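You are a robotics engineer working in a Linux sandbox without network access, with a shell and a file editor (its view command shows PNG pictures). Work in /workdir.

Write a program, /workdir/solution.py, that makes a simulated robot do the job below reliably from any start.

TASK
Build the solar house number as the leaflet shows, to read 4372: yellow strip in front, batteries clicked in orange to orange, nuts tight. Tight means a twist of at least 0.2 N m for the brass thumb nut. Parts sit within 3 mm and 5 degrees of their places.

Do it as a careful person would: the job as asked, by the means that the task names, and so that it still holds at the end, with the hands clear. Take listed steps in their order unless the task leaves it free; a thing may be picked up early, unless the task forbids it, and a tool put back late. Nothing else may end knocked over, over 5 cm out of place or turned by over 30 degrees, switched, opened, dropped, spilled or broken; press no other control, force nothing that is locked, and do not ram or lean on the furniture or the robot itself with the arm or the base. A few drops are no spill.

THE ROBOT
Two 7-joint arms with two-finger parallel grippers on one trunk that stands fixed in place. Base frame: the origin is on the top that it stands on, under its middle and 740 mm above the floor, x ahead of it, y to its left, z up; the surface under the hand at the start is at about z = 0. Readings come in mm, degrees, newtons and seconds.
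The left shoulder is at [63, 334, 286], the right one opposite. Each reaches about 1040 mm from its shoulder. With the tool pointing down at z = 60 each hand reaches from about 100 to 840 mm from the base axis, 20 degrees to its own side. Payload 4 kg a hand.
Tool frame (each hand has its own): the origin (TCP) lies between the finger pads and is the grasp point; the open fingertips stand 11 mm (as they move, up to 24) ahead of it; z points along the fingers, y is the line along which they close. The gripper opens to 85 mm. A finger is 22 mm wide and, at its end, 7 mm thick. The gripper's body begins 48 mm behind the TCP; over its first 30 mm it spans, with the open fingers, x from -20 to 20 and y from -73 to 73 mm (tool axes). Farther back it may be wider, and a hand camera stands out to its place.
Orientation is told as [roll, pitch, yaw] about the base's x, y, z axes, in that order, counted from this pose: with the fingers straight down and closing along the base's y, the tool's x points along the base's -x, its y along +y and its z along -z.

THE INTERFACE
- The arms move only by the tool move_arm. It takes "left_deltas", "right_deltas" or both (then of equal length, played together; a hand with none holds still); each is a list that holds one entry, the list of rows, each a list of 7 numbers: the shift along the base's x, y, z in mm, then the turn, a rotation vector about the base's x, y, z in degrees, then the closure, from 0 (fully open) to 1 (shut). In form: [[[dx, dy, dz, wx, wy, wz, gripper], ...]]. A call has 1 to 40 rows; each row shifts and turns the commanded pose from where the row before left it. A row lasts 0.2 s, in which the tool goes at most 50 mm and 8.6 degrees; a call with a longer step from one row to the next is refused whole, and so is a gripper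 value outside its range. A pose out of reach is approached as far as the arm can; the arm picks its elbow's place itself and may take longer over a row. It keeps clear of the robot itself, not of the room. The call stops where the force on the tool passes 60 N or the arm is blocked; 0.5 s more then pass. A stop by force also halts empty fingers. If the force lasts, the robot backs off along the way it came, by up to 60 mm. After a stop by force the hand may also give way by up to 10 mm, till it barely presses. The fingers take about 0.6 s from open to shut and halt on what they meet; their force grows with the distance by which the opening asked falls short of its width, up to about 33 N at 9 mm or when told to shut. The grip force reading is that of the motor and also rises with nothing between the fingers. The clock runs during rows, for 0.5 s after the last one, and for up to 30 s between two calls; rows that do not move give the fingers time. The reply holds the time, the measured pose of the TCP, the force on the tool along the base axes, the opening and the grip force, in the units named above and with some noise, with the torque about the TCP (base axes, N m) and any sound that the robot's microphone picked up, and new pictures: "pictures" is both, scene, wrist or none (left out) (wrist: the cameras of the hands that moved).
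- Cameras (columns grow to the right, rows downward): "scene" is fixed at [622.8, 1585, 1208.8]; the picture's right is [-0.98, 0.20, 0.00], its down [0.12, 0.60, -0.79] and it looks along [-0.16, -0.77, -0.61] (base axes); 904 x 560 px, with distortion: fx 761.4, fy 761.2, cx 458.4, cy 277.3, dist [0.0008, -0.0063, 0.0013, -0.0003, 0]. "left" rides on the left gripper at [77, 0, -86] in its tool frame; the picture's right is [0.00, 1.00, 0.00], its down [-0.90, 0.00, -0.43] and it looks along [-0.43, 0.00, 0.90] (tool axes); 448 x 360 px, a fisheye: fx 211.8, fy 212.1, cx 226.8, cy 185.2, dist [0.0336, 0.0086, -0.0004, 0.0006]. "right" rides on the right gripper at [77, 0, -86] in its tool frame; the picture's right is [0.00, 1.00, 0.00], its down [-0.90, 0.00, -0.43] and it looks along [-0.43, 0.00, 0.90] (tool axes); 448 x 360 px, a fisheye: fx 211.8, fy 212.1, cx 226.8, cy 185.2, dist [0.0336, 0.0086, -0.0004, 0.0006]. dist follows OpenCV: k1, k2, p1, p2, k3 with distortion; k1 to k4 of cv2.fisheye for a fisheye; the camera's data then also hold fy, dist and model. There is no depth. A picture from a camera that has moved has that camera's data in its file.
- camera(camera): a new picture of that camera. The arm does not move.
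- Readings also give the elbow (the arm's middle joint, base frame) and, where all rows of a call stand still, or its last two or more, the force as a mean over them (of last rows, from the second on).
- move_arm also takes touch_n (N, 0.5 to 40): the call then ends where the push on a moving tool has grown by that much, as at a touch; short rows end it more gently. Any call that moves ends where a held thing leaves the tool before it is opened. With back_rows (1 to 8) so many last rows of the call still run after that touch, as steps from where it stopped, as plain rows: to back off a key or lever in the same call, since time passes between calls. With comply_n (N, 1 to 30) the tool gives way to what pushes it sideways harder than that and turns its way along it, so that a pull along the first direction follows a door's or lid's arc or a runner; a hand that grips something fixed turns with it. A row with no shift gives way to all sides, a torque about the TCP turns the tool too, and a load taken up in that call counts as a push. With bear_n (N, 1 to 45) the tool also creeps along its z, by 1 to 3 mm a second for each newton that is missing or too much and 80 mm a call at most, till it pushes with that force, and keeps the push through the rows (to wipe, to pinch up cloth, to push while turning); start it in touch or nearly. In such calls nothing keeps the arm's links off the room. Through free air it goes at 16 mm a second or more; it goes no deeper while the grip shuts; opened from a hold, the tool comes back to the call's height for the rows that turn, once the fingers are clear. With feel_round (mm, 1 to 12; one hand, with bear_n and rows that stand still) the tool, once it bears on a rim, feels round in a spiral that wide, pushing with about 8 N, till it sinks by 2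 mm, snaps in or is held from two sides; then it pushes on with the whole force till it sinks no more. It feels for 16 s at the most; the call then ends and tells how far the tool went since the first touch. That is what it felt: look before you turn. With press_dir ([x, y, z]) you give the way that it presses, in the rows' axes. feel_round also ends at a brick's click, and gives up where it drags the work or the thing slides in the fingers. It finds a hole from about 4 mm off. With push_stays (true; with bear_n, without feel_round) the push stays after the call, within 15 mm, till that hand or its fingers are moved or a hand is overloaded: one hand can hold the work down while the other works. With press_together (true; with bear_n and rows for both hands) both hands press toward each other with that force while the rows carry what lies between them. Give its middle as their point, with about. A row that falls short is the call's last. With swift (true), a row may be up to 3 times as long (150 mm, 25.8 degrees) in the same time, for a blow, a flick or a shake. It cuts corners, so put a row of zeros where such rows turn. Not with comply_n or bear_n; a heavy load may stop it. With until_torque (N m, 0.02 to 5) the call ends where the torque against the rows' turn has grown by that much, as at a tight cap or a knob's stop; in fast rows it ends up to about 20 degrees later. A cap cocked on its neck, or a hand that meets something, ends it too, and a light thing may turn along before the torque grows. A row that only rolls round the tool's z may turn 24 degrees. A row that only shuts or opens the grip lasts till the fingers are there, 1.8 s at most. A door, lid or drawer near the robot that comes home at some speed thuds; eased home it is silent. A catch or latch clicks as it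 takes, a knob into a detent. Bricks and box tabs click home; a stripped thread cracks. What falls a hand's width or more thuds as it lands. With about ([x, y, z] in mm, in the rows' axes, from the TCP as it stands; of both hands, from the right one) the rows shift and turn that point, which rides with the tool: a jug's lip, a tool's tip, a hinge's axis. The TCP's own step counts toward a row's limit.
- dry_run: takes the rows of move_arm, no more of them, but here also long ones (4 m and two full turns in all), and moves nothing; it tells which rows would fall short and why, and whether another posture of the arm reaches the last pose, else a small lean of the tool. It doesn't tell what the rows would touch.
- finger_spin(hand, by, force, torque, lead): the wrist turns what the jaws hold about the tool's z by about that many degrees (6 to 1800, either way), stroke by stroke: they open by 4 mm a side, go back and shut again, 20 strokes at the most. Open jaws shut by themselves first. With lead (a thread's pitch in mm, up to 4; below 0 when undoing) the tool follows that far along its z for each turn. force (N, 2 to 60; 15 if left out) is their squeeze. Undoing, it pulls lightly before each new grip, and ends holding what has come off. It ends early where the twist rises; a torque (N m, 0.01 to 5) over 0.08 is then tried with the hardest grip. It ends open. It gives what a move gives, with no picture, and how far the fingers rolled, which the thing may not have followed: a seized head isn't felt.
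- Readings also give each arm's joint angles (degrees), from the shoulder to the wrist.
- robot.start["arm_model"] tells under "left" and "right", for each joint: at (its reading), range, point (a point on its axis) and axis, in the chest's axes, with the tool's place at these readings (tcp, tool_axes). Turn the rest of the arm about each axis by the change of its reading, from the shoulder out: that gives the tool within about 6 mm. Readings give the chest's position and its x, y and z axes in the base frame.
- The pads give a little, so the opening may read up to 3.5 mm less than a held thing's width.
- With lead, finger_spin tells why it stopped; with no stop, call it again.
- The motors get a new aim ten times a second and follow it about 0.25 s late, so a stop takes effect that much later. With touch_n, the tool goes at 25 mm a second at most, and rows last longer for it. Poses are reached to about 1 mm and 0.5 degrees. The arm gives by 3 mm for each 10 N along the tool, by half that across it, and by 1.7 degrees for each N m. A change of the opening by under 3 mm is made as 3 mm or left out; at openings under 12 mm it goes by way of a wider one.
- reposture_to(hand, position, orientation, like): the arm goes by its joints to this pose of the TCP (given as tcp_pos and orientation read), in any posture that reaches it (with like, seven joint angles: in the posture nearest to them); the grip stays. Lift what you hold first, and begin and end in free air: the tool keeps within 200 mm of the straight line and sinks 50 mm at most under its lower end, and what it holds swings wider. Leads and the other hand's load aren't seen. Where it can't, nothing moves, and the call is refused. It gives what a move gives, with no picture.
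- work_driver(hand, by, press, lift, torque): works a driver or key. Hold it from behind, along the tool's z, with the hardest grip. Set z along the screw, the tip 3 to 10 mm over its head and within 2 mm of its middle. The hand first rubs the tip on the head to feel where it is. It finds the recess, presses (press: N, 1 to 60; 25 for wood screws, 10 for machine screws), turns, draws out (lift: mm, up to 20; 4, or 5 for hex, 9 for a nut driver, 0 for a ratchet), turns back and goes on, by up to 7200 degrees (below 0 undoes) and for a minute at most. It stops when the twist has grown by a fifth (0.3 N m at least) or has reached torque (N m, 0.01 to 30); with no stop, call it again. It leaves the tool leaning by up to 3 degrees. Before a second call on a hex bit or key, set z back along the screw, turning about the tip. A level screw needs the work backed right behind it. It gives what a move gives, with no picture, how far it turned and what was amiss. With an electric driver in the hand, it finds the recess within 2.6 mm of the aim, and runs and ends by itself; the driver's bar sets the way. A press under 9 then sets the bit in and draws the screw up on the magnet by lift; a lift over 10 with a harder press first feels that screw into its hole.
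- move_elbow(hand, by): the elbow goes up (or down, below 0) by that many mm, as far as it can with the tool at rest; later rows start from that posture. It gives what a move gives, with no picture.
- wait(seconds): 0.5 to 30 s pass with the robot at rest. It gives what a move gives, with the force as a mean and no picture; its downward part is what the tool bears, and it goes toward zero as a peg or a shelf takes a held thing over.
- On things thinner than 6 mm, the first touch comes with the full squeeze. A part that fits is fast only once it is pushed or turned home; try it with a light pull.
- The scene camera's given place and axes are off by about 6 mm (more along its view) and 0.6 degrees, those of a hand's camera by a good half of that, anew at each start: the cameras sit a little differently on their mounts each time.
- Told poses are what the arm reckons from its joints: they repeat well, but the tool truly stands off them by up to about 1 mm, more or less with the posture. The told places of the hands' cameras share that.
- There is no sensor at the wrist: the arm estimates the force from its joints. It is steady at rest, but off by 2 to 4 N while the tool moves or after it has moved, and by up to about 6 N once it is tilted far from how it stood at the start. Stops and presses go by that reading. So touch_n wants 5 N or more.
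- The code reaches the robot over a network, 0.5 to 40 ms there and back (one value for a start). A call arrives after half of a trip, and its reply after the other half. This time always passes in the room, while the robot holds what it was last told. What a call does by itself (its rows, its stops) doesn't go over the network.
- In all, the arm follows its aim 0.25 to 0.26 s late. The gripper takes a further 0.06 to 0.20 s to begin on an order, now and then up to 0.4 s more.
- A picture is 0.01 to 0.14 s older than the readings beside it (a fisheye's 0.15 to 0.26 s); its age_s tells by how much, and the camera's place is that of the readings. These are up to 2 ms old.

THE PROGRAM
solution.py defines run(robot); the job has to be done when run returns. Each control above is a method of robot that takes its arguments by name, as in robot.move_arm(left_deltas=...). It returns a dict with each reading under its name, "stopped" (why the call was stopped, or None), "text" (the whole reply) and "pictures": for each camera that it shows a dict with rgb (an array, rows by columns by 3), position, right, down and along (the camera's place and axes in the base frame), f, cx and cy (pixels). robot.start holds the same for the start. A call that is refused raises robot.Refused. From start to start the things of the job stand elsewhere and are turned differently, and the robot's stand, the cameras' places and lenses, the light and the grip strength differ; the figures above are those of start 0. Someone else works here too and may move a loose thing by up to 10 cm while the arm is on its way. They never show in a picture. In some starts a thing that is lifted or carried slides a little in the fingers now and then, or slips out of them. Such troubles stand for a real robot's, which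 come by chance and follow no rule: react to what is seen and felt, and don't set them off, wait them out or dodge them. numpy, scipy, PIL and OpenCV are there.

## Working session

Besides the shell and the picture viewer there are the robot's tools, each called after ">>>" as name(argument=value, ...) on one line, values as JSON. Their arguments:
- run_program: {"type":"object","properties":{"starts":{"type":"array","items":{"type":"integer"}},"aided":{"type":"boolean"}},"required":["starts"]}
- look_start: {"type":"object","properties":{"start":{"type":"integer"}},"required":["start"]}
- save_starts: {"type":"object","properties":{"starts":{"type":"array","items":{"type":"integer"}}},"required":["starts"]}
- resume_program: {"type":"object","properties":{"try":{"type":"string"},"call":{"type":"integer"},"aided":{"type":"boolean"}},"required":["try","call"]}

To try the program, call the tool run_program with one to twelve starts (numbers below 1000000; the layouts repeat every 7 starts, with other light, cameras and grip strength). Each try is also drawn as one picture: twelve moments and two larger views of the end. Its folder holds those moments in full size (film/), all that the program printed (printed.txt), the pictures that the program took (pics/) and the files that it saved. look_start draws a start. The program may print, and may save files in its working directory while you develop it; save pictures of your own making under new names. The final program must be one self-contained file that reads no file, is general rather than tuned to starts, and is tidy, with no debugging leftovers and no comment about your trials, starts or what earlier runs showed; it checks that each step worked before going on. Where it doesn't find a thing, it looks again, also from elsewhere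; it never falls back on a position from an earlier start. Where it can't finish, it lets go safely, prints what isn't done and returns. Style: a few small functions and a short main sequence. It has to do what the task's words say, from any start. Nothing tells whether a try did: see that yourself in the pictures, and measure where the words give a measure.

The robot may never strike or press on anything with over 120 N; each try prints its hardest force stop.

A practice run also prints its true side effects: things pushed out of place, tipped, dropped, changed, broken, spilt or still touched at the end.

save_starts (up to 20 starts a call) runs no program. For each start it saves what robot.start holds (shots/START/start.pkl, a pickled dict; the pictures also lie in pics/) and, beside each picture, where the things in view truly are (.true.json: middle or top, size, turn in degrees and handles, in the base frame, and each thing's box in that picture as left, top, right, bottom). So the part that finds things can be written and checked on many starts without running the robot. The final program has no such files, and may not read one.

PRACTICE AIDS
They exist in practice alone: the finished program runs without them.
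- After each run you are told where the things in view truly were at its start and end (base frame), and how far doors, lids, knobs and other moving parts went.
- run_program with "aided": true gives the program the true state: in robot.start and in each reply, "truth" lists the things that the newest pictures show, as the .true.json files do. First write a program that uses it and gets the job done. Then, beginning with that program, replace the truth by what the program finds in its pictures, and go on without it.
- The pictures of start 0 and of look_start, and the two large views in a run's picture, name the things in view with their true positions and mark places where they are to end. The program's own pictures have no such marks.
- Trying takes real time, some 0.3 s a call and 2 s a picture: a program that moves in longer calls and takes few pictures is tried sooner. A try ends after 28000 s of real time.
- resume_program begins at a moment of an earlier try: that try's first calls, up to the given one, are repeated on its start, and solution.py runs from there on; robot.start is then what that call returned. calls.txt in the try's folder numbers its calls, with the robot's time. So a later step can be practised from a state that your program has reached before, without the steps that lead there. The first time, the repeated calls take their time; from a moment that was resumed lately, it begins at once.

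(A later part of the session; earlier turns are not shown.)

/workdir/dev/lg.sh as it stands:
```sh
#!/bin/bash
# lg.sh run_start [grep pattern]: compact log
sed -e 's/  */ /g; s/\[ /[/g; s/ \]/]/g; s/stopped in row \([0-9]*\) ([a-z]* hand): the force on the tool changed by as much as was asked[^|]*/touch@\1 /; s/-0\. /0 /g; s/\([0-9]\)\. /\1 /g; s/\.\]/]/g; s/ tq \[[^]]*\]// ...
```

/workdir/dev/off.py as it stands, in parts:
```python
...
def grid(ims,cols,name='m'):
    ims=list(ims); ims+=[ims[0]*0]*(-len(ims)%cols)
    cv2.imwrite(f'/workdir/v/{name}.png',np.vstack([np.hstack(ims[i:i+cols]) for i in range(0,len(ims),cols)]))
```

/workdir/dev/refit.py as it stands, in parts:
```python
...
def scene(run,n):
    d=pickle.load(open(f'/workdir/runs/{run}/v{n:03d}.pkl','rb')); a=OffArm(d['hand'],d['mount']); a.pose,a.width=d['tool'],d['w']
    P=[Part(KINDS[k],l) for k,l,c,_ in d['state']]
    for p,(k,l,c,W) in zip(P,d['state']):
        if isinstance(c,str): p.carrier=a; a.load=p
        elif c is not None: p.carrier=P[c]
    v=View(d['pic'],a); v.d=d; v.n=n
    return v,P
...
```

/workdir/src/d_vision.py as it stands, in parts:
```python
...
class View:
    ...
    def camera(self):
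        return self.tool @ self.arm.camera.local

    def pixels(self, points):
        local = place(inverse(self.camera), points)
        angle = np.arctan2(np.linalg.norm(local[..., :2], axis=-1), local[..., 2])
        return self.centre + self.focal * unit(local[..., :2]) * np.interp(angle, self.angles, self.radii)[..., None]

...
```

```bash
cd /workdir; cat src/g_job.py; cat dev/hooks.py
```

```text
# ---------------------------------------------------------------- handling parts

LEANS = (0, -10, 10, -20, 20, -32, 32, -45, 45)
OFFSETS = ((0, 0), (0, 0), (1.3, 0), (-1.3, 0), (0, 1.3), (0, -1.3))
ROOM_TO_TAKE, ROOM_TO_LET_GO = 18, 10
STROKE, TIGHT = 200, 0.32


def grips(part):
    """Ways to pinch the part from above, the plainest first: cost, tool pose in the part's frame and width."""
    options = []
    for (point, across, width, bite), side, lean in itertools.product(part.kind.pinches, (1, -1), LEANS):
        across, sine = side * part.pose[:3, :3] @ across, np.sin(np.radians(lean))
        if abs(across[2]) < 0.4:
            depth = (bite - PAD * abs(sine) * (1 - abs(sine))) / np.sqrt(1 - sine ** 2) - fingertip(width)
            tool = shift(*place(part.pose, point)) @ facing(Z - across[2] * across, across) @ turn(y=lean)
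            options.append((3 * abs(lean) + 2 * abs(point[0]), inverse(part.pose) @ tool @ shift(PAD * sine, 0, depth), width))
    return sorted(options, key=lambda option: option[0])


def raised(kind, where):
    """The part's pose when lifted straight up to be carried."""
    return shift(z=max(CARRY_HEIGHT - place(where, kind.shape.corners)[:, 2].min(), 0)) @ where


def way_down(bench, arm, kind, grip, width, goal, screwed):
    """Cost, posture above the goal and the goal as the part is turned there, for setting down a part in this grip."""
    balls, options = np.r_[hand_balls(width), load_balls(Part(kind, inverse(grip)))], [(np.inf, None, goal)]
    angles, asides = range(0, 360, 45) if kind is NUT else [0], (-105, 105) if kind in (RAIL, HOOD) else [0]
    for angle, aside in itertools.product(angles, asides) if not screwed or grip[2, 2] < -0.99 else ():
        turned = goal @ turn(z=angle)
        way = [raised(kind, turned) @ shift(y=aside), raised(kind, turned), turned]
        way += [turned @ turn(z=-share * STROKE) for share in (0.5, 1) if screwed]
        options.append((*bench.approach(arm, [where @ grip for where in way], balls, width + ROOM_TO_LET_GO), turned))
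    return min(options, key=lambda option: option[0])


def choose_grip(bench, part, goals, screwed=False):
    """The easiest arm and grip for taking the part to one of the goals: arm, grip, width, posture, goal; or None."""
    best, least = None, np.inf
    for (cost, grip, width), arm in itertools.product(grips(part), bench.arms):
        cost += SWITCH_COST * (arm is not bench.active)
        if cost < least - 15 and not (screwed and grip[2, 2] > -0.99):
            way, opening = [raised(part.kind, part.pose) @ grip, part.pose @ grip], width + ROOM_TO_TAKE
            taking, posture = bench.approach(arm, way, hand_balls(opening), opening, part)
            for goal in goals if cost + taking < least else ():
                total = cost + taking + way_down(bench, arm, part.kind, grip, width, goal, screwed)[0]
                if total < least:
                    best, least = (arm, grip, width, posture, goal), total
                    break
    return best


def take(bench, part, grip, width):
    """Go down round the part, shut the fingers on it and lift it."""
    arm = bench.active
    arm.move(part.pose @ grip, touch_n=12)
    error = inverse(arm.pose) @ part.pose @ grip
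    if np.linalg.norm(error[:3, 3]) > 2.5:
        raise Setback(f"the fingers did not get down round the {part.kind.name}")
    arm.grip(0)
    if abs(arm.width - width) > 3:
        forget(bench, part)
        raise Setback(f"the fingers missed the {part.kind.name}")
    part.local, part.carrier, arm.load = shift(error[0, 3], 0, error[2, 3]) @ inverse(grip), arm, part
    rise(arm)


def pick(bench, part, arm, grip, width, posture):
    arm.grip(width + ROOM_TO_TAKE)
    bench.bring(arm, posture)
    track_loose(bench, arm, part, 4)
    arm.reach(shift(z=45) @ part.pose @ grip)
    track_loose(bench, arm, part, 2)
    bench.bare.append(Part(part.kind, part.pose))
    take(bench, part, grip, width)


def rise(arm):
    """Go straight up, clear of the parts."""
    low = place(arm.load.pose, arm.load.kind.shape.corners)[:, 2].min() if arm.load else arm.pose[2, 3] - 25
    if low < CARRY_HEIGHT - 5:
        arm.reach(shift(z=CARRY_HEIGHT - low) @ arm.pose)


def let_go(arm, carrier, where):
    part, arm.load = arm.load, None
    part.carrier, part.local = carrier, where
    arm.grip(arm.width + ROOM_TO_LET_GO)
    return part


def carry(bench, goal, screwed=False):
    """Take the held part to above the goal; returns how it is turned there against the goal."""
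    arm = bench.active
    cost, posture, turned = way_down(bench, arm, arm.load.kind, inverse(arm.load.local), float(arm.width), goal, screwed)
    if cost == np.inf:
        raise Setback(f"the {arm.load.kind.name} cannot be set down in this grip")
    bench.bring(arm, posture)
    return inverse(goal) @ turned


def holding(arm, where):
    """The tool pose that puts the held part there."""
    return where @ inverse(arm.load.local)


def spare_places(bench, part):
    """Places for the part that its like, or the rail and the hood, have left bare."""
    places = [bare.pose for bare in bench.bare if bare.kind is part.kind]
    places += [bare.pose @ shift(x) @ part.kind.rests[-1] for bare in bench.bare for x in (0, -70, 70, -130, 130)
               if bare.kind in (RAIL, HOOD) and part.kind in (BATTERY, NUT)]
    return [where for where in places if all(
        other.kind.shape.distance(place(inverse(other.pose) @ where, part.kind.shape.corners)).min() > 12
        for other in bench.parts if other is not part)]


def put_down(bench, goal):
    arm = bench.active
    goal = goal @ carry(bench, goal)
    with contextlib.suppress(Setback):
        track_load(bench, arm.look())
    arm.settle(holding(arm, shift(z=25) @ goal))
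    arm.touch_down(holding(arm, goal), 8, 3)
    let_go(arm, None, goal)
    rise(arm)


def fetch(bench, step):
    """Get a part for this step into a hand, putting it down on the way if it needs another grip."""
    goal, screwed = step.goal(bench), step.kind is NUT
    for _ in range(2):
        parts = sorted(find(bench, step.kind, step.digit), key=lambda part: gap(part.pose, goal)[0])
        for part in parts:
            if part.kind is HOOD and gap(part.pose, goal)[1] > 90:
                part.local = part.local @ turn(z=180)
            plan = choose_grip(bench, part, [goal], screwed)
            if plan:
                return pick(bench, part, *plan[:4])
        places = [where for where in spare_places(bench, parts[0])
                  if choose_grip(bench, Part(step.kind, where), [goal], screwed)]
        plan = choose_grip(bench, parts[0], places)
        if not plan:
            break
        pick(bench, parts[0], *plan[:4])
        put_down(bench, plan[4])
    raise Missing(f"the {step.kind.name} is out of reach")


# ---------------------------------------------------------------- the steps of the leaflet

def line_up(bench, step, entry):
    """Hold the part just over where it enters, entry mm above its seat, at one small offset after another.

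    Yields the tool pose at which the part would be seated.
    """
    arm = bench.active
    turned = carry(bench, step.goal(bench), step.kind is NUT)
    view = arm.look()
    track_load(bench, view)
    track_frame(bench, view, 4)
    arm.reach(holding(arm, raised(step.kind, step.goal(bench) @ turned)))
    for offset in OFFSETS:
        arm.reach(holding(arm, shift(z=entry + 14) @ step.goal(bench) @ turned))
        view = arm.look()
        track_load(bench, view)
        if step.kind not in (RAIL, HOOD):
            track_frame(bench, view, 1.5)
        target = holding(arm, step.goal(bench) @ shift(*offset) @ turned)
        arm.settle(shift(z=entry + 4) @ target)
        yield target
        arm.reach(shift(z=entry + 6 + target[2, 3] - arm.pose[2, 3]) @ arm.pose)
    raise Setback(f"the {step.kind.name} does not go in")


def slot_in(bench, step):
    """Tiles slide down between the posts, the rail and the hood over the studs."""
    entry = {TILE: 66, RAIL: 23, HOOD: 13}[step.kind]
    for target in line_up(bench, step, entry):
        if bench.active.touch_down(target, 10) < entry / 6 + 1:
            return let_go(bench.active, step.base(bench), step.seat)


def press_home(arm, battery):
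    """Press on the battery with shut fingertips; returns how far it then stands above its seat."""
    arm.reach(shift(z=25) @ arm.pose)
    arm.grip(0)
    lowest = np.clip(-20 * arm.pose[2, 0], -1, 1) * PAD, 0, fingertip(0)
    on_top = shift(*place(battery.pose, (0, 0, 6.9)) - place(arm.pose, lowest)) @ arm.pose
    arm.reach(shift(z=14) @ on_top)
    height = arm.touch_down(on_top, 38, 3)
    arm.reach(shift(z=25) @ on_top)
    return height


def click_in(bench, step):
    """Lay a battery on the clips between its contacts and press it in; if it won't go, take it out again."""
    arm = bench.active
    for target in line_up(bench, step, 12):
        arm.move(shift(z=4) @ target, 2, touch_n=10)
        if arm.pose[2, 3] - target[2, 3] < 8.5:
            break
    battery = let_go(arm, step.base(bench), step.seat)
    height = press_home(arm, battery)
    rise(arm)
    if resemblance(BATTERY, shift(z=max(height, 0)) @ battery.pose, [arm.look()]) < 0.6:
        forget(bench, battery)
        raise Setback("the battery fell out of its bay")
    if height > 2:
        arm.grip(BATTERY.pinches[0][2] + ROOM_TO_LET_GO)
        battery.local = shift(z=height - 2) @ step.seat
        take(bench, battery, inverse(step.goal(bench)) @ target, BATTERY.pinches[0][2])
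        raise Setback("the battery did not click in")


def start_thread(arm, target):
    """Feel the held nut onto its stud and give it a first turn; tells whether it then resists a light pull."""
    arm.move(shift(z=4) @ target, 1, touch_n=6)
    arm.play(np.zeros((3, 6)), bear_n=10, feel_round=3, press_dir=[0, 0, -1])
    rows, centre = np.tile([0, 0, 0, 0, 0, -STROKE / 10], (10, 1)), arm.load.pose[:3, 3] - arm.pose[:3, 3]
    arm.play(rows, bear_n=8, press_dir=[0, 0, -1], about=centre.tolist())
    height = arm.pose[2, 3]
    arm.move(shift(z=3) @ arm.pose, pace=1)
    caught = arm.pose[2, 3] - height < 1.5
    arm.move(shift(z=8 * (not caught) + height - arm.pose[2, 3]) @ arm.pose)
    if not caught:
        arm.play(-rows)
    return caught


def screw_on(bench, step):
    """Start a nut on its stud, run it down and tighten it."""
    arm = bench.active
    for target in line_up(bench, step, 6):
        if start_thread(arm, target):
            break
    centre = place(arm.load.pose, (0, 0, 0))
    let_go(arm, step.base(bench), step.seat)
    for _ in range(8):
        grip = shift(*centre[:2], arm.pose[2, 3]) @ facing(Z, target[:3, 1])
        arm.reach(grip @ turn(z=STROKE / 2))
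        arm.reach(grip)
        arm.read(arm.robot.finger_spin(hand=arm.hand, by=720, torque=TIGHT, lead=1))
        if arm.reply["stopped"]:
            return


class Step:
    """One part to be fitted: what it is, on which part it is seated, where, and how."""

    def __init__(self, name, kind, base_kind, seat, action, digit=None):
        self.name, self.kind, self.base_kind, self.seat, self.action, self.digit = name, kind, base_kind, seat, action, digit

    def base(self, bench):
        return parts_of(bench, self.base_kind)[0]

    def goal(self, bench):
        return self.base(bench).pose @ self.seat


STEPS = [*[Step(f"tile {digit}", TILE, FRAME, shift(x, 0, 14), slot_in, digit) for x, digit in zip(SLOTS, "4372")],
         Step("rail", RAIL, FRAME, shift(z=106), slot_in),
         *[Step(f"battery {n}", BATTERY, RAIL, shift(x, 0, 18), click_in) for n, x in enumerate(BAYS, 1)],
         Step("hood", HOOD, FRAME, shift(z=117), slot_in),
         *[Step(f"nut {n}", NUT, FRAME, shift(x, 0, 123), screw_on) for n, x in enumerate(STUDS, 1)]]


def recover(bench, put_back):
    """After a setback, come up clear of the parts and, if asked, put the held one back where it was taken."""
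    arm = bench.active
    if arm.load and arm.width < 4:
        forget(bench, arm.load)
        arm.load = None
    if not arm.load:
        arm.grip(arm.width + ROOM_TO_LET_GO)
    rise(arm)
    if arm.load and put_back:
        put_down(bench, bench.bare[-1].pose)


def carry_out(bench, step):
    for attempt in range(9):
        try:
            if attempt:
                recover(bench, put_back=attempt % 3 == 0)
            if not bench.active.load:
                fetch(bench, step)
            step.action(bench, step)
            return rise(bench.active)
        except Setback as setback:
            reason = setback
    raise Missing(reason)


def run(robot):
    bench, remaining = Bench(robot), list(STEPS)
    try:
        survey(bench)
        while remaining:
            carry_out(bench, remaining[0])
            remaining.pop(0)
    except (Setback, Missing) as reason:
        print(f"Not done: {', '.join(step.name for step in remaining)} ({reason})")
    with contextlib.suppress(Setback):
        recover(bench, put_back=True)
        bench.travel(bench.active, bench.active.parked)

# ---- development hooks
import pickle, time, os
np.set_printoptions(precision=2, suppress=True, linewidth=220)
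DEV = dict(n=0, t=0, calls=0, truth=None)
def log(*a):
    with open('log.txt', 'a') as f: print(f"[{DEV['calls']} t{DEV['t']:.0f}]", *a, file=f)
_read = Arm.read
def _dev_read(self, reply):
    DEV['t'] = reply['time_s']
    if reply is not self.robot.start: DEV['calls'] += 1
    if reply.get('truth'): DEV['truth'] = reply['truth']
    extra = [l for l in reply['text'].split('\n') if l and not l.startswith(('left', 'right', 'chest', 'time_s', 'truth', 'stopped', 'picture'))]
    if reply is not self.robot.start and (reply['stopped'] or extra):
        log('  reply', self.hand, np.array(reply[self.hand + '_tcp_pos']), 'f', reply[self.hand + '_ft_force'], 'tq', reply[self.hand + '_ft_torque'], 'w', reply[self.hand + '_grip_width'], '|', str(reply['stopped'])[:110], '|', ' / '.join(extra)[:300])
    _read(self, reply)
Arm.read = _dev_read
_view = View.__init__
def _dev_view(self, picture, arm):
    _view(self, picture, arm)
    DEV['n'] += 1; self.number = DEV['n']
    b = DEV.get('bench')
    def cname(c): return None if c is None else (c.hand if isinstance(c, Arm) else b.parts.index(c) if c in b.parts else None)
    state = [(p.kind.name, p.local, cname(p.carrier), p.pose) for p in b.parts] if b else []
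    pic = dict(picture); pic['rgb'] = np.array(pic['rgb'])
    pickle.dump(dict(pic=pic, truth=arm.reply.get('truth'), tool=arm.pose, w=float(arm.width), hand=arm.hand, mount=arm.camera.local, state=state, joints=arm.joints, t=DEV['t']), open(f'v{self.number:03d}.pkl', 'wb'))
View.__init__ = _dev_view
_bench = Bench.__init__
def _dev_bench(self, robot):
    DEV['bench'] = self; _bench(self, robot)
Bench.__init__ = _dev_bench
def _dev_setback(self, *a):
    Exception.__init__(self, *a); log('SETBACK', *a)
Setback.__init__ = _dev_setback
_route = Bench.route
def _dev_route(self, arm, goal):
    t = time.process_time(); r = _route(self, arm, goal)
    log('route', arm.hand, arm.joints.round(), '->', goal.round(), 'vias', len(r) - 1, 'cpu %.1f' % (time.process_time() - t)); return r
Bench.route = _dev_route
def _true(part):
    """Error against the truth, where the aided run tells it."""
    T = [t for t in DEV['truth'] or [] if part.kind.name in t['name'] and 'rack' not in t['name']]
    if not T or not isinstance(part, Part): return ''
    sh = part.kind.shape; c = place(part.pose, [0, 0, {'frame': 64.5, 'rail': 11, 'hood': 12, 'tile': 45, 'battery': 0, 'nut': 8}.get(part.kind.name, 0)])
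    t = min(T, key=lambda t: np.linalg.norm(c - t['centre'])); R = turn(z=t['yaw'])[:3, :3]
    return 'err %s yaw %.1f tilt %s' % (((c - t['centre']) @ R).round(1), (heading(part.pose) - t['yaw'] + 90) % 180 - 90, t['tilt'])
_fit = fit
def fit(pairs, freedom, others, reaches=(6, 3, 2)):
    before = {p: p.local for p in freedom}; r = _fit(pairs, freedom, others, reaches)
    if reaches != (9, 5, 3, 2) and (len({v for v, _ in pairs}) == 1 or len(freedom) > 1):
        log('fit v%d' % pairs[0][0].number, ' ; '.join('%s %.2f d%s %s' % (p.kind.name if p.kind else 'cam', r.get(p, -1), step_between(before[p], p.local).round(1), _true(p) if p.kind else '') for p in freedom))
    return r
_spot = spot
def spot(bench, kind, views, centre, radius, rough=False):
    r = _spot(bench, kind, views, centre, radius, rough); log('spot', kind.name, [(p.pose[:2, 3].round().tolist(), round(heading(p.pose)), p.digit) for p in r]); return r
_carry_out = carry_out
def carry_out(bench, step):
    log('=====', step.name); return _carry_out(bench, step)
_pick = pick
def pick(bench, part, arm, grip, width, posture):
    log('pick', part.kind.name, arm.hand, 'lean %.0f' % np.degrees(np.arccos(np.clip(-(part.pose @ grip)[2, 2], -1, 1))), posture.round()); return _pick(bench, part, arm, grip, width, posture)
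_touch = Arm.touch_down
def _dev_touch(self, target, force, *a):
    e = (self.pose - target)[:2, 3]; r = _touch(self, target, force, *a); log('touch', force, 'height %.2f' % r, 'aside before', e, 'after', (self.pose - target)[:2, 3], 'f', self.force); return r
Arm.touch_down = _dev_touch
_track_load = track_load
def track_load(bench, view):
    before = view.arm.load.local; _track_load(bench, view); d = step_between(before, view.arm.load.local)
    if np.abs(d).max() > 1.5: log('SLID', d.round(1), _true(view.arm.load))
_play = Arm.play
def _dev_play(self, steps, **options):
    _play(self, steps, **options)
    if self.load and self.load.kind is NUT and self.pose[2, 3] < 150: log('   nutmove', list(options), self.pose[:3, 3], 'q7 %.0f' % self.joints[6], 'f', self.force, self.reply[self.hand + '_ft_torque'])
Arm.play = _dev_play
```

```bash
cd /workdir; cat dev/t_track.py dev/refit.py dev/show.py dev/t_plan.py dev/fake.py dev/off.py; ls runs | tail -20
```

```text
"""Regression of the tracking fits over aided runs: agreement and error by category, and agreement when displaced."""
import sys; sys.path.insert(0,'/workdir/dev'); from refit import *
import collections
R=collections.defaultdict(list); rng=np.random.default_rng(0)
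for run in sys.argv[1:]:
    for f in sorted(glob.glob(f'/workdir/runs/{run}/v*.pkl')):
        n=int(f[-7:-4]); d=pickle.load(open(f,'rb'))
        if len(d['state'])<8: continue
        v,P=scene(run,n); L=v.arm.load; fr=[p for p in P if p.kind is FRAME][0]
        if L:
            if np.abs(err(v,L)[:3]).max()>2.6: continue
            fre=np.array([2,.3,1.5,0,3,0])+[0,0,0,.4,0,.4]*np.array(L.kind not in (BATTERY,NUT))
            hi='hi' if place(L.pose,L.kind.shape.corners)[:,2].min()>165 else 'lo'
            a=fit([(v,L)],{L:fre},P,(6,4,2))[L]; R['load %s %s'%(L.kind.name,hi)].append([a,*err(v,L),n,int(run.split('t')[-1])])
            if L.kind in (RAIL,HOOD) and hi=='lo': continue
            st=[fr]+[p for p in P if p.carrier is fr and p.kind in (RAIL,HOOD)]; top=st[-1]
            fre={p:(.4,.4,.2,0,0,.15) for p in st}|{fr:on_table(FRAME,4)}
            a=fit([(v,p) for p in st],fre,P,(5,3,2))[top]; R['%s under %s %s'%(top.kind.name,L.kind.name,hi)].append([a,*err(v,top),n,int(run.split('t')[-1])])
            for s in ((25,0),(0,15)):
                k=fr.local; fr.local=k@shift(*s); R['moved %s %s'%(top.kind.name,s)].append([fit([(v,p) for p in st],fre,P,(5,3,2))[top],0,0,0,0,n,0]); fr.local=k
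        elif v.d['w']<80:
            c=[p for p in P if p.carrier is None and p.kind.pinches]; p=min(c,key=lambda p:np.linalg.norm((p.pose-v.tool)[:2,3]))
            if np.linalg.norm((p.pose-v.tool)[:2,3])>30 or np.abs(err(v,p)[:2]).max()>5: continue
            hi='hi' if (v.tool-p.pose)[2,3]>150 else 'lo'; k=p.local
            a=fit([(v,p)],{p:on_table(p.kind,4)},P,(5,3,2))[p]; R['loose %s %s'%(p.kind.name,hi)].append([a,*err(v,p),n,int(run.split('t')[-1])])
            for s in ((20,0),(0,15)):
                p.local=k@shift(*s); R['moved loose %s %s'%(p.kind.name,s)].append([fit([(v,p)],{p:on_table(p.kind,4)},P,(5,3,2))[p],0,0,0,0,n,0])
for k in sorted(R):
    A=np.array(R[k]); w=np.nan_to_num(A[:,0],nan=-1)
    if k.startswith('moved'): print('%-30s n%3d max %.2f (v%d) med %.2f nan %d'%(k,len(A),w.max(),A[w.argmax(),5],np.median(w),(w<0).sum()))
    else: print('%-26s n%3d min %.2f (s%d v%d) med %.2f mean'%(k,len(A),w.min(),A[w.argmin(),6],A[w.argmin(),5],np.median(w)),np.nanmean(A[:,1:5],0).round(1),'sd',np.nanstd(A[:,1:5],0).round(1))
"""Offline re-run of the tracking fits on saved views."""
import sys; sys.path.insert(0,'/workdir/dev'); from off import *
KINDS={k.name:k for k in (FRAME,RAIL,HOOD,TILE,BATTERY,NUT,LEAFLET,STAND,WALL)}
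def scene(run,n):
    d=pickle.load(open(f'/workdir/runs/{run}/v{n:03d}.pkl','rb')); a=OffArm(d['hand'],d['mount']); a.pose,a.width=d['tool'],d['w']
    P=[Part(KINDS[k],l) for k,l,c,_ in d['state']]
    for p,(k,l,c,W) in zip(P,d['state']):
        if isinstance(c,str): p.carrier=a; a.load=p
        elif c is not None: p.carrier=P[c]
    v=View(d['pic'],a); v.d=d; v.n=n
    return v,P
def err(v,p):
    T=[t for t in v.d['truth'] or [] if p.kind.name in t['name'] and 'rack' not in t['name']]
    if not T: return np.full(4,np.nan)
    c=place(p.pose,[0,0,{'frame':64.5,'rail':11,'hood':12,'tile':45,'battery':0,'nut':8}.get(p.kind.name,0)])
    t=min(T,key=lambda t:np.linalg.norm(c-t['centre'])); return np.r_[(c-t['centre'])@turn(z=t['yaw'])[:3,:3],(heading(p.pose)-t['yaw']+90)%180-90]
def picture(v,p,P,S=2,reach=2):
    im=draw(v,[],S); m=match_edges(v,p,P,reach); px=v.pixels(place(v.body(p)[1],m[0])); e=((px-m[1])*m[2]).sum(1)
    for u,w,ee in zip(px,m[3],e): cv2.circle(im,tuple(np.int32(((u+.5)*S-.5)*16)),24,(0,255,0) if w>0 and abs(ee)<1.3 else (0,0,255) if w>0 else (255,0,0),-1,cv2.LINE_AA,4)
    return im
"""show.py run cols scale n[:x0,y0,w,h]...: saved views with the believed state drawn in -> v/m.png"""
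import sys; sys.path.insert(0,'/workdir/dev'); from off import *
KINDS={k.name:k for k in (FRAME,RAIL,HOOD,TILE,BATTERY,NUT,LEAFLET)}
def state(v): return [Part(KINDS[n],P) for n,l,c,P in v.d['state'] if n in KINDS]
if __name__=='__main__':
    run,cols,S=sys.argv[1],int(sys.argv[2]),float(sys.argv[3]); ims=[]
    for a in sys.argv[4:]:
        n,*crop=a.rstrip('r').split(':'); v=loadrun(run,[int(n)])[0][0]; im=draw(v,[] if a.endswith('r') else state(v),S)
        if crop: x,y,w,h=[int(float(c)*S) for c in crop[0].split(',')]; im=np.ascontiguousarray(im[y:y+h,x:x+w])
        cv2.putText(im,n,(3,14),0,.5,(0,0,255),1); ims.append(im)
    grid(ims,cols)
"""Planner-only dry run with the fake robot and true poses."""
import sys,os,time,re; sys.path.insert(0,'/workdir/dev'); from fake import Fake; import off
os.chdir('/tmp/w')
EDGE={0:(-45,578),1:(-45,533),2:(0,684),3:(0,777),4:(0,737),5:(0,787),6:(0,782)}
for st in map(int,sys.argv[1:]):
    if os.path.exists('log.txt'): os.remove('log.txt')
    G={}; exec(open('/workdir/solution.py').read(),G); globals().update({k:v for k,v in G.items() if not k.startswith('__')})
    r=Fake(G,st); b=Bench(r); t=time.time()
    for k in (FRAME,LEAFLET,HOOD,RAIL,TILE,BATTERY,NUT): b.parts+=[Part(k,T@k.rests[0]) for T in off.true_of(st,k)]
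    for p in parts_of(b,TILE): p.digit=dict(four='4',three='3',seven='7',two='2',five='5')[[n for n,L in off.truth(st).items() if gap(L[0],p.pose)[0]<9][0].split()[1]]
    b.frame=b.parts[1]; a,d=EDGE[st%7]; wall=Part(WALL,turn(z=a-90)@shift(y=d-15)); b.parts.append(wall); b.floor=ABOVE_PARTS
    for arm in b.arms: arm.reach(shift(z=60)@arm.pose); choose_parking(arm,wall)
    for n in ('track_loose','track_load','track_frame'): G[n]=lambda *a:None
    Arm.look=lambda s:None; Arm.touch_down=lambda s,T,*f:(s.reach(T),0)[1]; G['resemblance']=lambda *a:1
    def fpick(bench,part,arm,grip,width,posture):
        g=Arm.grip; Arm.grip=lambda s,w:g(s,w or width); r.hold[arm.hand]=0
        try: G['_p'](bench,part,arm,grip,width,posture)
        finally: Arm.grip=g
    G['start_thread']=lambda arm,T:(arm.reach(T),arm.play(np.tile([0,0,0,0,0,-20.],(10,1))),True)[2]
    G['_p']=G['pick']; G['pick']=fpick; r.finger_spin=lambda **k:dict(r.reply(),stopped='x')
    try:
        for s in STEPS: carry_out(b,s)
    except Missing as e: print('MISSING',e)
    L=open('log.txt').read().split('\n'); print('start',st,'cpu %.0f'%(time.time()-t),'robot %.0f'%r.t,'parked',[a.parked[0].round() for a in b.arms],'vias',[int(x) for x in re.findall(r'vias (\d)',' '.join(L))])
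    print('   ',' | '.join(l.split('] ',1)[1].replace('pick ','').split(' [')[0] for l in L if 'pick' in l or 'SETBACK' in l))
"""Kinematic stand-in for the robot (no physics, blank pictures) for offline tests of planning."""
import pickle, json, numpy as np
class Fake:
    class Refused(Exception): pass
    def __init__(s, G, start):
        s.G = G; s.start = pickle.load(open(f'/workdir/shots/{start}/start.pkl', 'rb'))
        s.start['truth'] = s.truth = json.load(open(f'/workdir/shots/{start}/pics/000_scene.true.json'))['things']
        s.ch = {h: G['Chain'](s.start['arm_model'][h], s.start['chest position']) for h in G['HANDS']}
        s.q = {h: np.array(s.start[h + '_joint angles']) for h in G['HANDS']}; s.w = {h: 85. for h in G['HANDS']}; s.t = 0; s.hold = {}
    def reply(s, pics=False):
        G = s.G; r = dict(stopped=None, text='', time_s=s.t, pictures=s.start['pictures'])
        for h in s.q:
            T = s.ch[h].frames([s.q[h]])[2][0]
            r.update({h + '_tcp_pos': T[:3, 3].tolist(), h + '_orientation': G['Rotation'].from_matrix((T @ G['TOOL_DOWN'])[:3, :3]).as_euler('xyz', degrees=True).tolist(),
                      h + '_joint angles': s.q[h].tolist(), h + '_grip_width': s.w[h], h + '_ft_force': [0, 0, 0], h + '_ft_torque': [0, 0, 0]})
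        return r
    def move_arm(s, left_deltas=None, right_deltas=None, **k):
        h, rows = ('left', left_deltas[0]) if left_deltas else ('right', right_deltas[0]); T = s.ch[h].frames([s.q[h]])[2][0]; Ts = [T]
        assert len(rows) <= 40
        for r in rows: T = s.G['advance'](T, np.array(r[:6])); Ts.append(T)
        p, ok = s.ch[h].follow(s.q[h][None], Ts)
        if not ok[0]: print('FAKE: move falls short', h, s.q[h].round(), p[0, -1].round())
        s.q[h] = p[0, -1]
        s.w[h] = max(85 * (1 - rows[-1][6]), s.hold.get(h, 0)); s.t += .2 * len(rows) + .5; return s.reply()
    def reposture_to(s, hand, position, orientation, like):
        s.t += np.abs(s.q[hand] - like).max() / 20 + .5; s.q[hand] = np.array(like); return s.reply()
"""Offline loader: exec the sources, load saved views."""
import sys,pickle,glob,time,json,os
for _f in sorted(glob.glob('/workdir/src/*.py')): exec(compile(open(_f).read(),_f,'exec'))
np.set_printoptions(precision=2,suppress=True,linewidth=200)
class OffArm:
    def __init__(s,hand,mount): s.hand=hand; s.camera=Part(None,mount,s); s.load=None
def loadrun(run,numbers=None):
    arms={}; V=[]
    for f in sorted(glob.glob(f'/workdir/runs/{run}/v*.pkl')):
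        n=int(f[-7:-4])
        if numbers is not None and n not in numbers: continue
        d=pickle.load(open(f,'rb')); a=arms.setdefault(d['hand'],OffArm(d['hand'],d['mount'])); a.pose,a.width=d['tool'],d['w']
        v=View(d['pic'],a); v.d=d; v.n=n; V.append(v)
    return V,arms
def truth(start):
    out={}
    for f in sorted(glob.glob(f'/workdir/shots/*/pics/*.true.json')):
        if int(f.split('/')[3])%7!=start%7: continue
        for t in json.load(open(f))['things']:
            L=out.setdefault(t['name'],[])
            if not any(np.hypot(*(u[:2,3]-t['centre'][:2]))<10 for u in L): L.append(shift(*t['centre'][:2])@turn(z=t['yaw']))
    return out
NAMES=dict(frame='frame',rail='rail',hood='hood',tile='tile$',battery='battery',nut='nut',leaflet='leaflet')
def true_of(start,kind):
    import re
    return [T for n,L in truth(start).items() if re.search(NAMES[kind.name],n) for T in L]
def draw(v,parts,S=2,ms=()):
    im=cv2.resize(np.clip(v.image[:,:,::-1],0,255).astype(np.uint8),None,fx=S,fy=S,interpolation=cv2.INTER_CUBIC)
    for p in parts:
        sh,T=v.body(p); o=place(inverse(T),v.camera[:3,3]); fa=sh.normals@o>sh.offsets
        E=sh.edges[fa[sh.edges[:,2]]!=fa[sh.edges[:,3]]]; C=place(T,sh.corners); t=np.linspace(0,1,12)[:,None]
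        for e in E: cv2.polylines(im,[np.int32(np.clip((v.pixels(C[e[0]]*(1-t)+C[e[1]]*t)+.5)*S-.5,-1e4,1e4)*16)],False,(0,255,0),1,cv2.LINE_AA,4)
    for m in ms:
        for u,w in zip(m[1],m[3]): cv2.circle(im,tuple(np.int32(((u+.5)*S-.5)*16)),20,(0,0,255) if w>0 else (255,0,0),-1,cv2.LINE_AA,4)
    return im
def grid(ims,cols,name='m'):
    ims=list(ims); ims+=[ims[0]*0]*(-len(ims)%cols)
    cv2.imwrite(f'/workdir/v/{name}.png',np.vstack([np.hstack(ims[i:i+cols]) for i in range(0,len(ims),cols)]))
016_start26
016_start27
016_start28
016_start29
016_start30
016_start31
017_start20
017_start21
017_start22
017_start23
017_start24
017_start25
017_start26
018_start2
018_start3
018_start5
019_start1
019_start2
019_start3
019_start5
```

```bash
cd /workdir; dev/lg.sh 019_start3 . 170 | sed -n '/===== battery 3/,$p' | head -120
```

```text
[179 t306] ===== battery 3
[179 t306] pick battery left lean 0 [73 12 0 115 0 53 -106]
[180 t307] route left [23 0 15 130 0 50 81] -> [73 12 0 115 0 53 -106] vias 0 cpu 0.1
[185 t320] fit v40 battery 0.91 d[-0.5 1.7 0 0 0 -0.2] err [1.8 0.2 0] yaw 0.0 tilt 1
[187 t322] fit v41 battery 0.75 d[-0.1 0.3 0 0 0 1.2] err [1.8 0.5 0] yaw 1.2 tilt 1
[190 t327] route left [72 11 -1 116 0 52 -107] -> [22 3 0 127 0 51 66] vias 0 cpu 0.1
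[194 t339] fit v42 battery 0.74 d[-0.4 0 0 0 0 -0] err [0.3 -0.1 0.8] yaw 0.0 tilt 2
[194 t339] fit v42 frame 0.46 d[-0.1 0.2 0 0 0 -0.2] err [-1.4 0.9 -0.5] yaw 0.2 tilt 0 ; rail 0.97 d[-0.2 0.5 -0.1 0 0 0.2] err [-0.7 1.6 -0.3] yaw -0.4 tilt 0
[197 t342] fit v43 battery 0.84 d[0 0 0.1 0 0.2 -0] err [0.4 -0.1 0.4] yaw 0.4 tilt 2
[197 t342] fit v43 frame 0.62 d[-0.3 -0.1 0 0 0 0] err [-1.3 0.6 -0.5] yaw 0.2 tilt 0 ; rail 0.98 d[-0.2 0.1 -0.1 0 0 0] err [-0.8 1.4 -0.4] yaw -0.3 tilt 0
[206 t354] reply left [304.5 230 154.5] f [0.4, -0.5, 2.3] w 0.0 | touch@12 | heard: snap
[206 t354] touch 38 height -0.33 aside before [-0.11 -0.73] after [1.29 -0.23] f [0.4 -0.5 2.3]
[209 t356] ===== hood
[209 t356] pick hood left lean 0 [56 35 0 80 0 66 52]
[210 t357] route left [25 3 3 128 0 50 66] -> [56 35 0 80 0 66 52] vias 0 cpu 0.1
[212 t361] fit v45 hood 0.94 d[1.3 2 0 0 0 -0] err [-1.6 1.3 -0] yaw -0.3 tilt 0
[214 t363] fit v46 hood 0.73 d[-0.6 -0.9 0 0 0 -0.1] err [-0.6 0.9 0] yaw -0.4 tilt 0
[217 t369] route left [55 35 -2 79 1 66 51] -> [5 14 0 114 0 53 84] vias 1 cpu 0.2
[220 t374] fit v47 hood 0.80 d[-0.5 0.2 0.1 0.1 -0.2 0.3] err [-1.3 -0.5 0.8] yaw -0.3 tilt 0
[220 t374] fit v47 frame 0.78 d[-1.6 -1.2 0 0 0 0] err [-0.2 -1 -0.5] yaw 0.2 tilt 0 ; rail 0.89 d[-1.2 1.2 -0.2 0 0 0.1] err [-0.9 1 -0.6] yaw -0.2 tilt 0
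[223 t377] fit v48 hood 0.80 d[0 -0.1 0.2 -0.1 -0.3 -0] err [-1 0.1 0.4] yaw 0.5 tilt 0
[226 t380] reply left [299.8 293.9 148] f [0.0, 2.6, 0.2] w 48.1 | touch@3 | 
[227 t381] reply left [300.2 294.7 141.6] f [-0.4, 0.5, 1.1] w 48.1 | touch@2 | 
[227 t381] touch 10 height 0.09 aside before [0.21 -0.24] after [0.11 0.36] f [-0.4 0.5 1.1]
[229 t383] ===== nut 1
[229 t383] pick nut left lean 0 [79 24 0 97 0 59 16]
[230 t389] route left [7 0 -1 130 0 50 80] -> [79 24 0 97 0 59 16] vias 0 cpu 0.1
[233 t394] fit v49 nut 0.58 d[0.9 0.4 0 0 0 0] err [-0.8 1.2 0] yaw -21.8 tilt 0
[235 t396] fit v50 nut 0.47 d[-0.5 -0.1 0 0 0 0] err [-0.6 0.7 0] yaw -21.8 tilt 0
[235 t396] SETBACK the nut is no longer where it was
[237 t399] route left [78 24 -2 98 1 58 16] -> [76 12 0 103 0 65 20] vias 0 cpu 0.1
[239 t401] fit v51 nut 0.91 d[2.2 -4.5 0 0 0 0] err [-0.8 0.4 0] yaw -56.8 tilt 0
[239 t401] fit v51 nut 0.48 d[-3.8 -0.6 0 0 0 0] err [-1 0.9 0] yaw -50.0 tilt 0
[239 t401] spot nut [([225.0, -185.0], -126, None)]
[239 t401] pick nut left lean 0 [72 36 0 76 0 68 -6]
[240 t406] route left [74 12 -3 104 0 64 19] -> [72 36 0 76 0 68 -6] vias 0 cpu 0.1
[242 t409] fit v52 nut 0.49 d[1 -1.1 0 0 0 0] err [0.6 0.9 0] yaw -56.8 tilt 0
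[242 t409] SETBACK the nut is no longer where it was
[243 t410] route left [72 36 -1 76 1 68 -7] -> [75 25 0 85 0 71 -25] vias 0 cpu 0.1
[245 t412] fit v53 nut 0.95 d[1.7 -0.1 0 0 0 0] err [-0.4 0.9 0] yaw -56.8 tilt 0
[245 t412] spot nut [([226.0, -185.0], -126, None)]
[245 t412] pick nut left lean 0 [72 36 0 75 0 68 -36]
[246 t417] route left [76 25 2 84 -1 71 -24] -> [72 36 0 75 0 68 -36] vias 0 cpu 0.1
[248 t419] fit v54 nut 0.47 d[0.3 -0.8 0 0 0 0] err [0.5 0.9 0] yaw -56.8 tilt 0
[248 t419] SETBACK the nut is no longer where it was
[249 t420] route left [72 36 -1 76 0 68 -37] -> [75 25 0 85 0 71 -24] vias 0 cpu 0.1
[251 t423] fit v55 nut 0.95 d[1.8 -0.8 0 0 0 0] err [0.2 0.9 -0] yaw -45.9 tilt 0
[251 t423] spot nut [([226.0, -186.0], 65, None)]
[251 t423] pick nut left lean 0 [72 36 0 75 0 68 -17]
[252 t428] route left [74 25 -2 84 1 71 -25] -> [72 36 0 75 0 68 -17] vias 0 cpu 0.1
[254 t430] fit v56 nut 0.51 d[0.2 -0.1 0 0 0 0] err [0.4 1 -0] yaw -45.9 tilt 0
[256 t432] fit v57 nut 0.57 d[-0.5 -0.1 0 0 0 0] err [0.3 0.5 -0] yaw -45.9 tilt 0
[259 t438] route left [71 36 -2 75 1 68 -18] -> [-26 3 0 127 0 51 -80] vias 1 cpu 0.1
[262 t444] fit v58 nut 0.76 d[-0.3 0 -0.1 0 -0.1 0] err [1.2 0.2 0.5] yaw -45.6 tilt 0
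[262 t444] fit v58 frame 0.70 d[-0.4 0.2 0 0 0 -0.3] err [-0.4 -1.5 -0.5] yaw -0.0 tilt 0 ; hood 0.92 d[-0.6 -0.3 -0.1 0 0 0.1] err [-1 -0.8 -0.1] yaw 0.1 tilt 0 ; rail 0
[265 t447] fit v59 nut 0.71 d[0 0.1 -0.1 0 -0.2 -0] err [0.2 -0.1 0.5] yaw -46.1 tilt 0
[265 t447] fit v59 frame 0.68 d[0.7 -0.7 0 0 0 0.1] err [0.3 -0.8 -0.5] yaw 0.1 tilt 0 ; hood 0.93 d[-0.5 -0.1 -0.1 0 0 0.1] err [-0.8 -0.2 -0.1] yaw 0.2 tilt 0 ; rail 0.
[267 t450] reply left [297.5 444.4 157.1] f [-2.1, 0.9, -0.5] w 25.2 | touch@6 | 
[268 t456] reply left [297.6 444.2 157] f [-1.3, -0.1, 0.7] w 25.2 | stopped in row 3 (left hand): it sank and bears again, or is held from two sides; the commanded pose 
[275 t524] reply left [297.9 444 154.3] f [-1.5, 0.4, -1.6] w 38.9 | None | fingers rolled: 720.0 / strokes: 5
[278 t584] reply left [298.2 443.8 152.2] f [-0.5, -0.4, -0.6] w 38.9 | None | fingers rolled: 720.0 / strokes: 5
[281 t630] reply left [298.1 444 151.4] f [-0.9, 0.2, -0.6] w 38.4 | the twist at the wrist rose to the torque asked for | fingers rolled: 301.0 / strokes: 5
[282 t631] ===== nut 2
[282 t631] route left [-62 5 -38 126 5 51 50] -> [64 31 0 74 0 75 76] vias 0 cpu 0.1
[286 t640] spot nut []
[286 t640] route left [64 31 0 74 0 75 77] -> [95 23 0 94 24 67 -10] vias 1 cpu 0.2
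[289 t646] fit v61 nut 0.80 d[-1.8 3.6 0 0 0 0] err [-0.9 0.9 0] yaw -21.8 tilt 0
[289 t646] spot nut [([141.0, -103.0], -126, None)]
[289 t646] pick nut left lean 0 [79 24 0 97 0 59 -13]
[290 t651] route left [95 24 0 94 23 67 -9] -> [79 24 0 97 0 59 -13] vias 1 cpu 0.1
[293 t655] fit v62 nut 0.46 d[0.3 -0.3 0 0 0 0] err [-0.8 1.2 0] yaw -21.8 tilt 0
[293 t655] SETBACK the nut is no longer where it was
[294 t656] route left [79 24 0 97 0 59 -13] -> [85 13 0 102 0 65 -34] vias 0 cpu 0.1
[296 t658] fit v63 nut 0.48 d[-1.1 -0.5 0 0 0 0] err [-1.3 1 0] yaw -50.0 tilt 0
[296 t658] spot nut []
[296 t658] route left [84 13 -1 102 0 65 -34] -> [101 16 0 101 23 69 30] vias 0 cpu 0.1
[299 t664] fit v64 nut 0.94 d[1.3 2.1 0 0 0 0] err [-0.7 0.5 0] yaw -21.8 tilt 0
[299 t664] spot nut [([141.0, -103.0], -126, None)]
[299 t664] pick nut left lean 0 [79 24 0 97 0 59 46]
[300 t669] route left [99 17 -3 101 24 70 29] -> [79 24 0 97 0 59 46] vias 0 cpu 0.1
[302 t672] fit v65 nut 0.87 d[0.2 -0.1 0 0 0 0] err [-0.6 0.7 0] yaw -21.8 tilt 0
[304 t674] fit v66 nut 0.60 d[-0.2 -0.2 0 0 0 0] err [-0.4 0.5 0] yaw -21.8 tilt 0
[307 t679] route left [78 24 -2 97 1 59 46] -> [37 8 0 120 0 52 -38] vias 0 cpu 0.1
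[310 t686] fit v67 nut 0.71 d[0 0 0.2 0 0.1 -0] err [0.3 -0.3 0.1] yaw -21.9 tilt 0
[310 t686] fit v67 frame 0.84 d[0.7 0.3 0 0 0 0.4] err [0 -0.1 -0.5] yaw 0.5 tilt 0 ; hood 0.89 d[0.2 0.4 0.1 0 0 0] err [-0.9 0.8 -0.1] yaw 0.6 tilt 0 ; rail 0.67 d[-0.2
[313 t689] fit v68 nut 0.73 d[0 0 0.1 0 0.1 -0] err [0.9 0.5 0.7] yaw -21.4 tilt 0
[313 t689] fit v68 frame 0.76 d[-0.2 0.1 0 0 0 -0.1] err [-0.1 -0.4 -0.5] yaw 0.4 tilt 0 ; hood 0.84 d[-0.2 0.5 0.1 0 0 0.2] err [-1.2 1.1 0.1] yaw 0.7 tilt 0 ; rail 0.67
[317 t694] reply left [305.4 144.5 157.4] f [-2.1, -0.2, -0.3] w 25.6 | touch@7 | 
[318 t711] reply left [305.6 144.1 156.1] f [0.8, 8.1, 3.0] w 25.2 | None | the left tool went since the first touch: [0.2, -0.3, -1.2]
[325 t777] reply left [305.3 144.3 153] f [-0.2, 1.9, -1.4] w 38.4 | None | fingers rolled: 720.0 / strokes: 5
[328 t834] reply left [305 144.1 150.7] f [-0.4, 0.6, -0.5] w 38.4 | None | fingers rolled: 720.0 / strokes: 5
[331 t870] reply left [305 143.7 148.7] f [-1.1, 1.4, -1.9] w 38.4 | the twist at the wrist rose to the torque asked for | fingers rolled: 293.0 / strokes: 4
[333 t872] route left [-12 18 -61 119 20 54 70] -> [-110 -15 0 97 0 99 0] vias 0 cpu 0.1
```

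```bash
cd /workdir; cat > /tmp/nutpics.py <<'E'
import sys; sys.path.insert(0,'/workdir/dev'); from refit import *
ims=[]
for run,ns in (('019_start3',[49,50,51,52,53,54,56,57,62,63,64,65,66]),):
    for n in ns:
        v,P=scene(run,n)
        T=[t for t in v.d['truth'] if 'nut' in t['name'] and t['centre'][2]<20]
        t=min(T,key=lambda t:np.linalg.norm(np.array(t['centre'])[:2]-v.tool[:2,3]))
        u=v.pixels(np.array(t['centre'],float)); r=int(212*30/np.linalg.norm(v.camera[:3,3]-t['centre']))
        x,y=np.int32(u); im=np.clip(v.image[max(y-r,0):y+r,max(x-r,0):x+r,::-1],0,255).astype(np.uint8)
        im=cv2.resize(im,(240,240),interpolation=cv2.INTER_CUBIC); cv2.putText(im,str(n),(3,14),0,.5,(0,0,255),1); ims.append(im)
grid(ims,5)
E
python3 /tmp/nutpics.py
```

```text
(no output)
```

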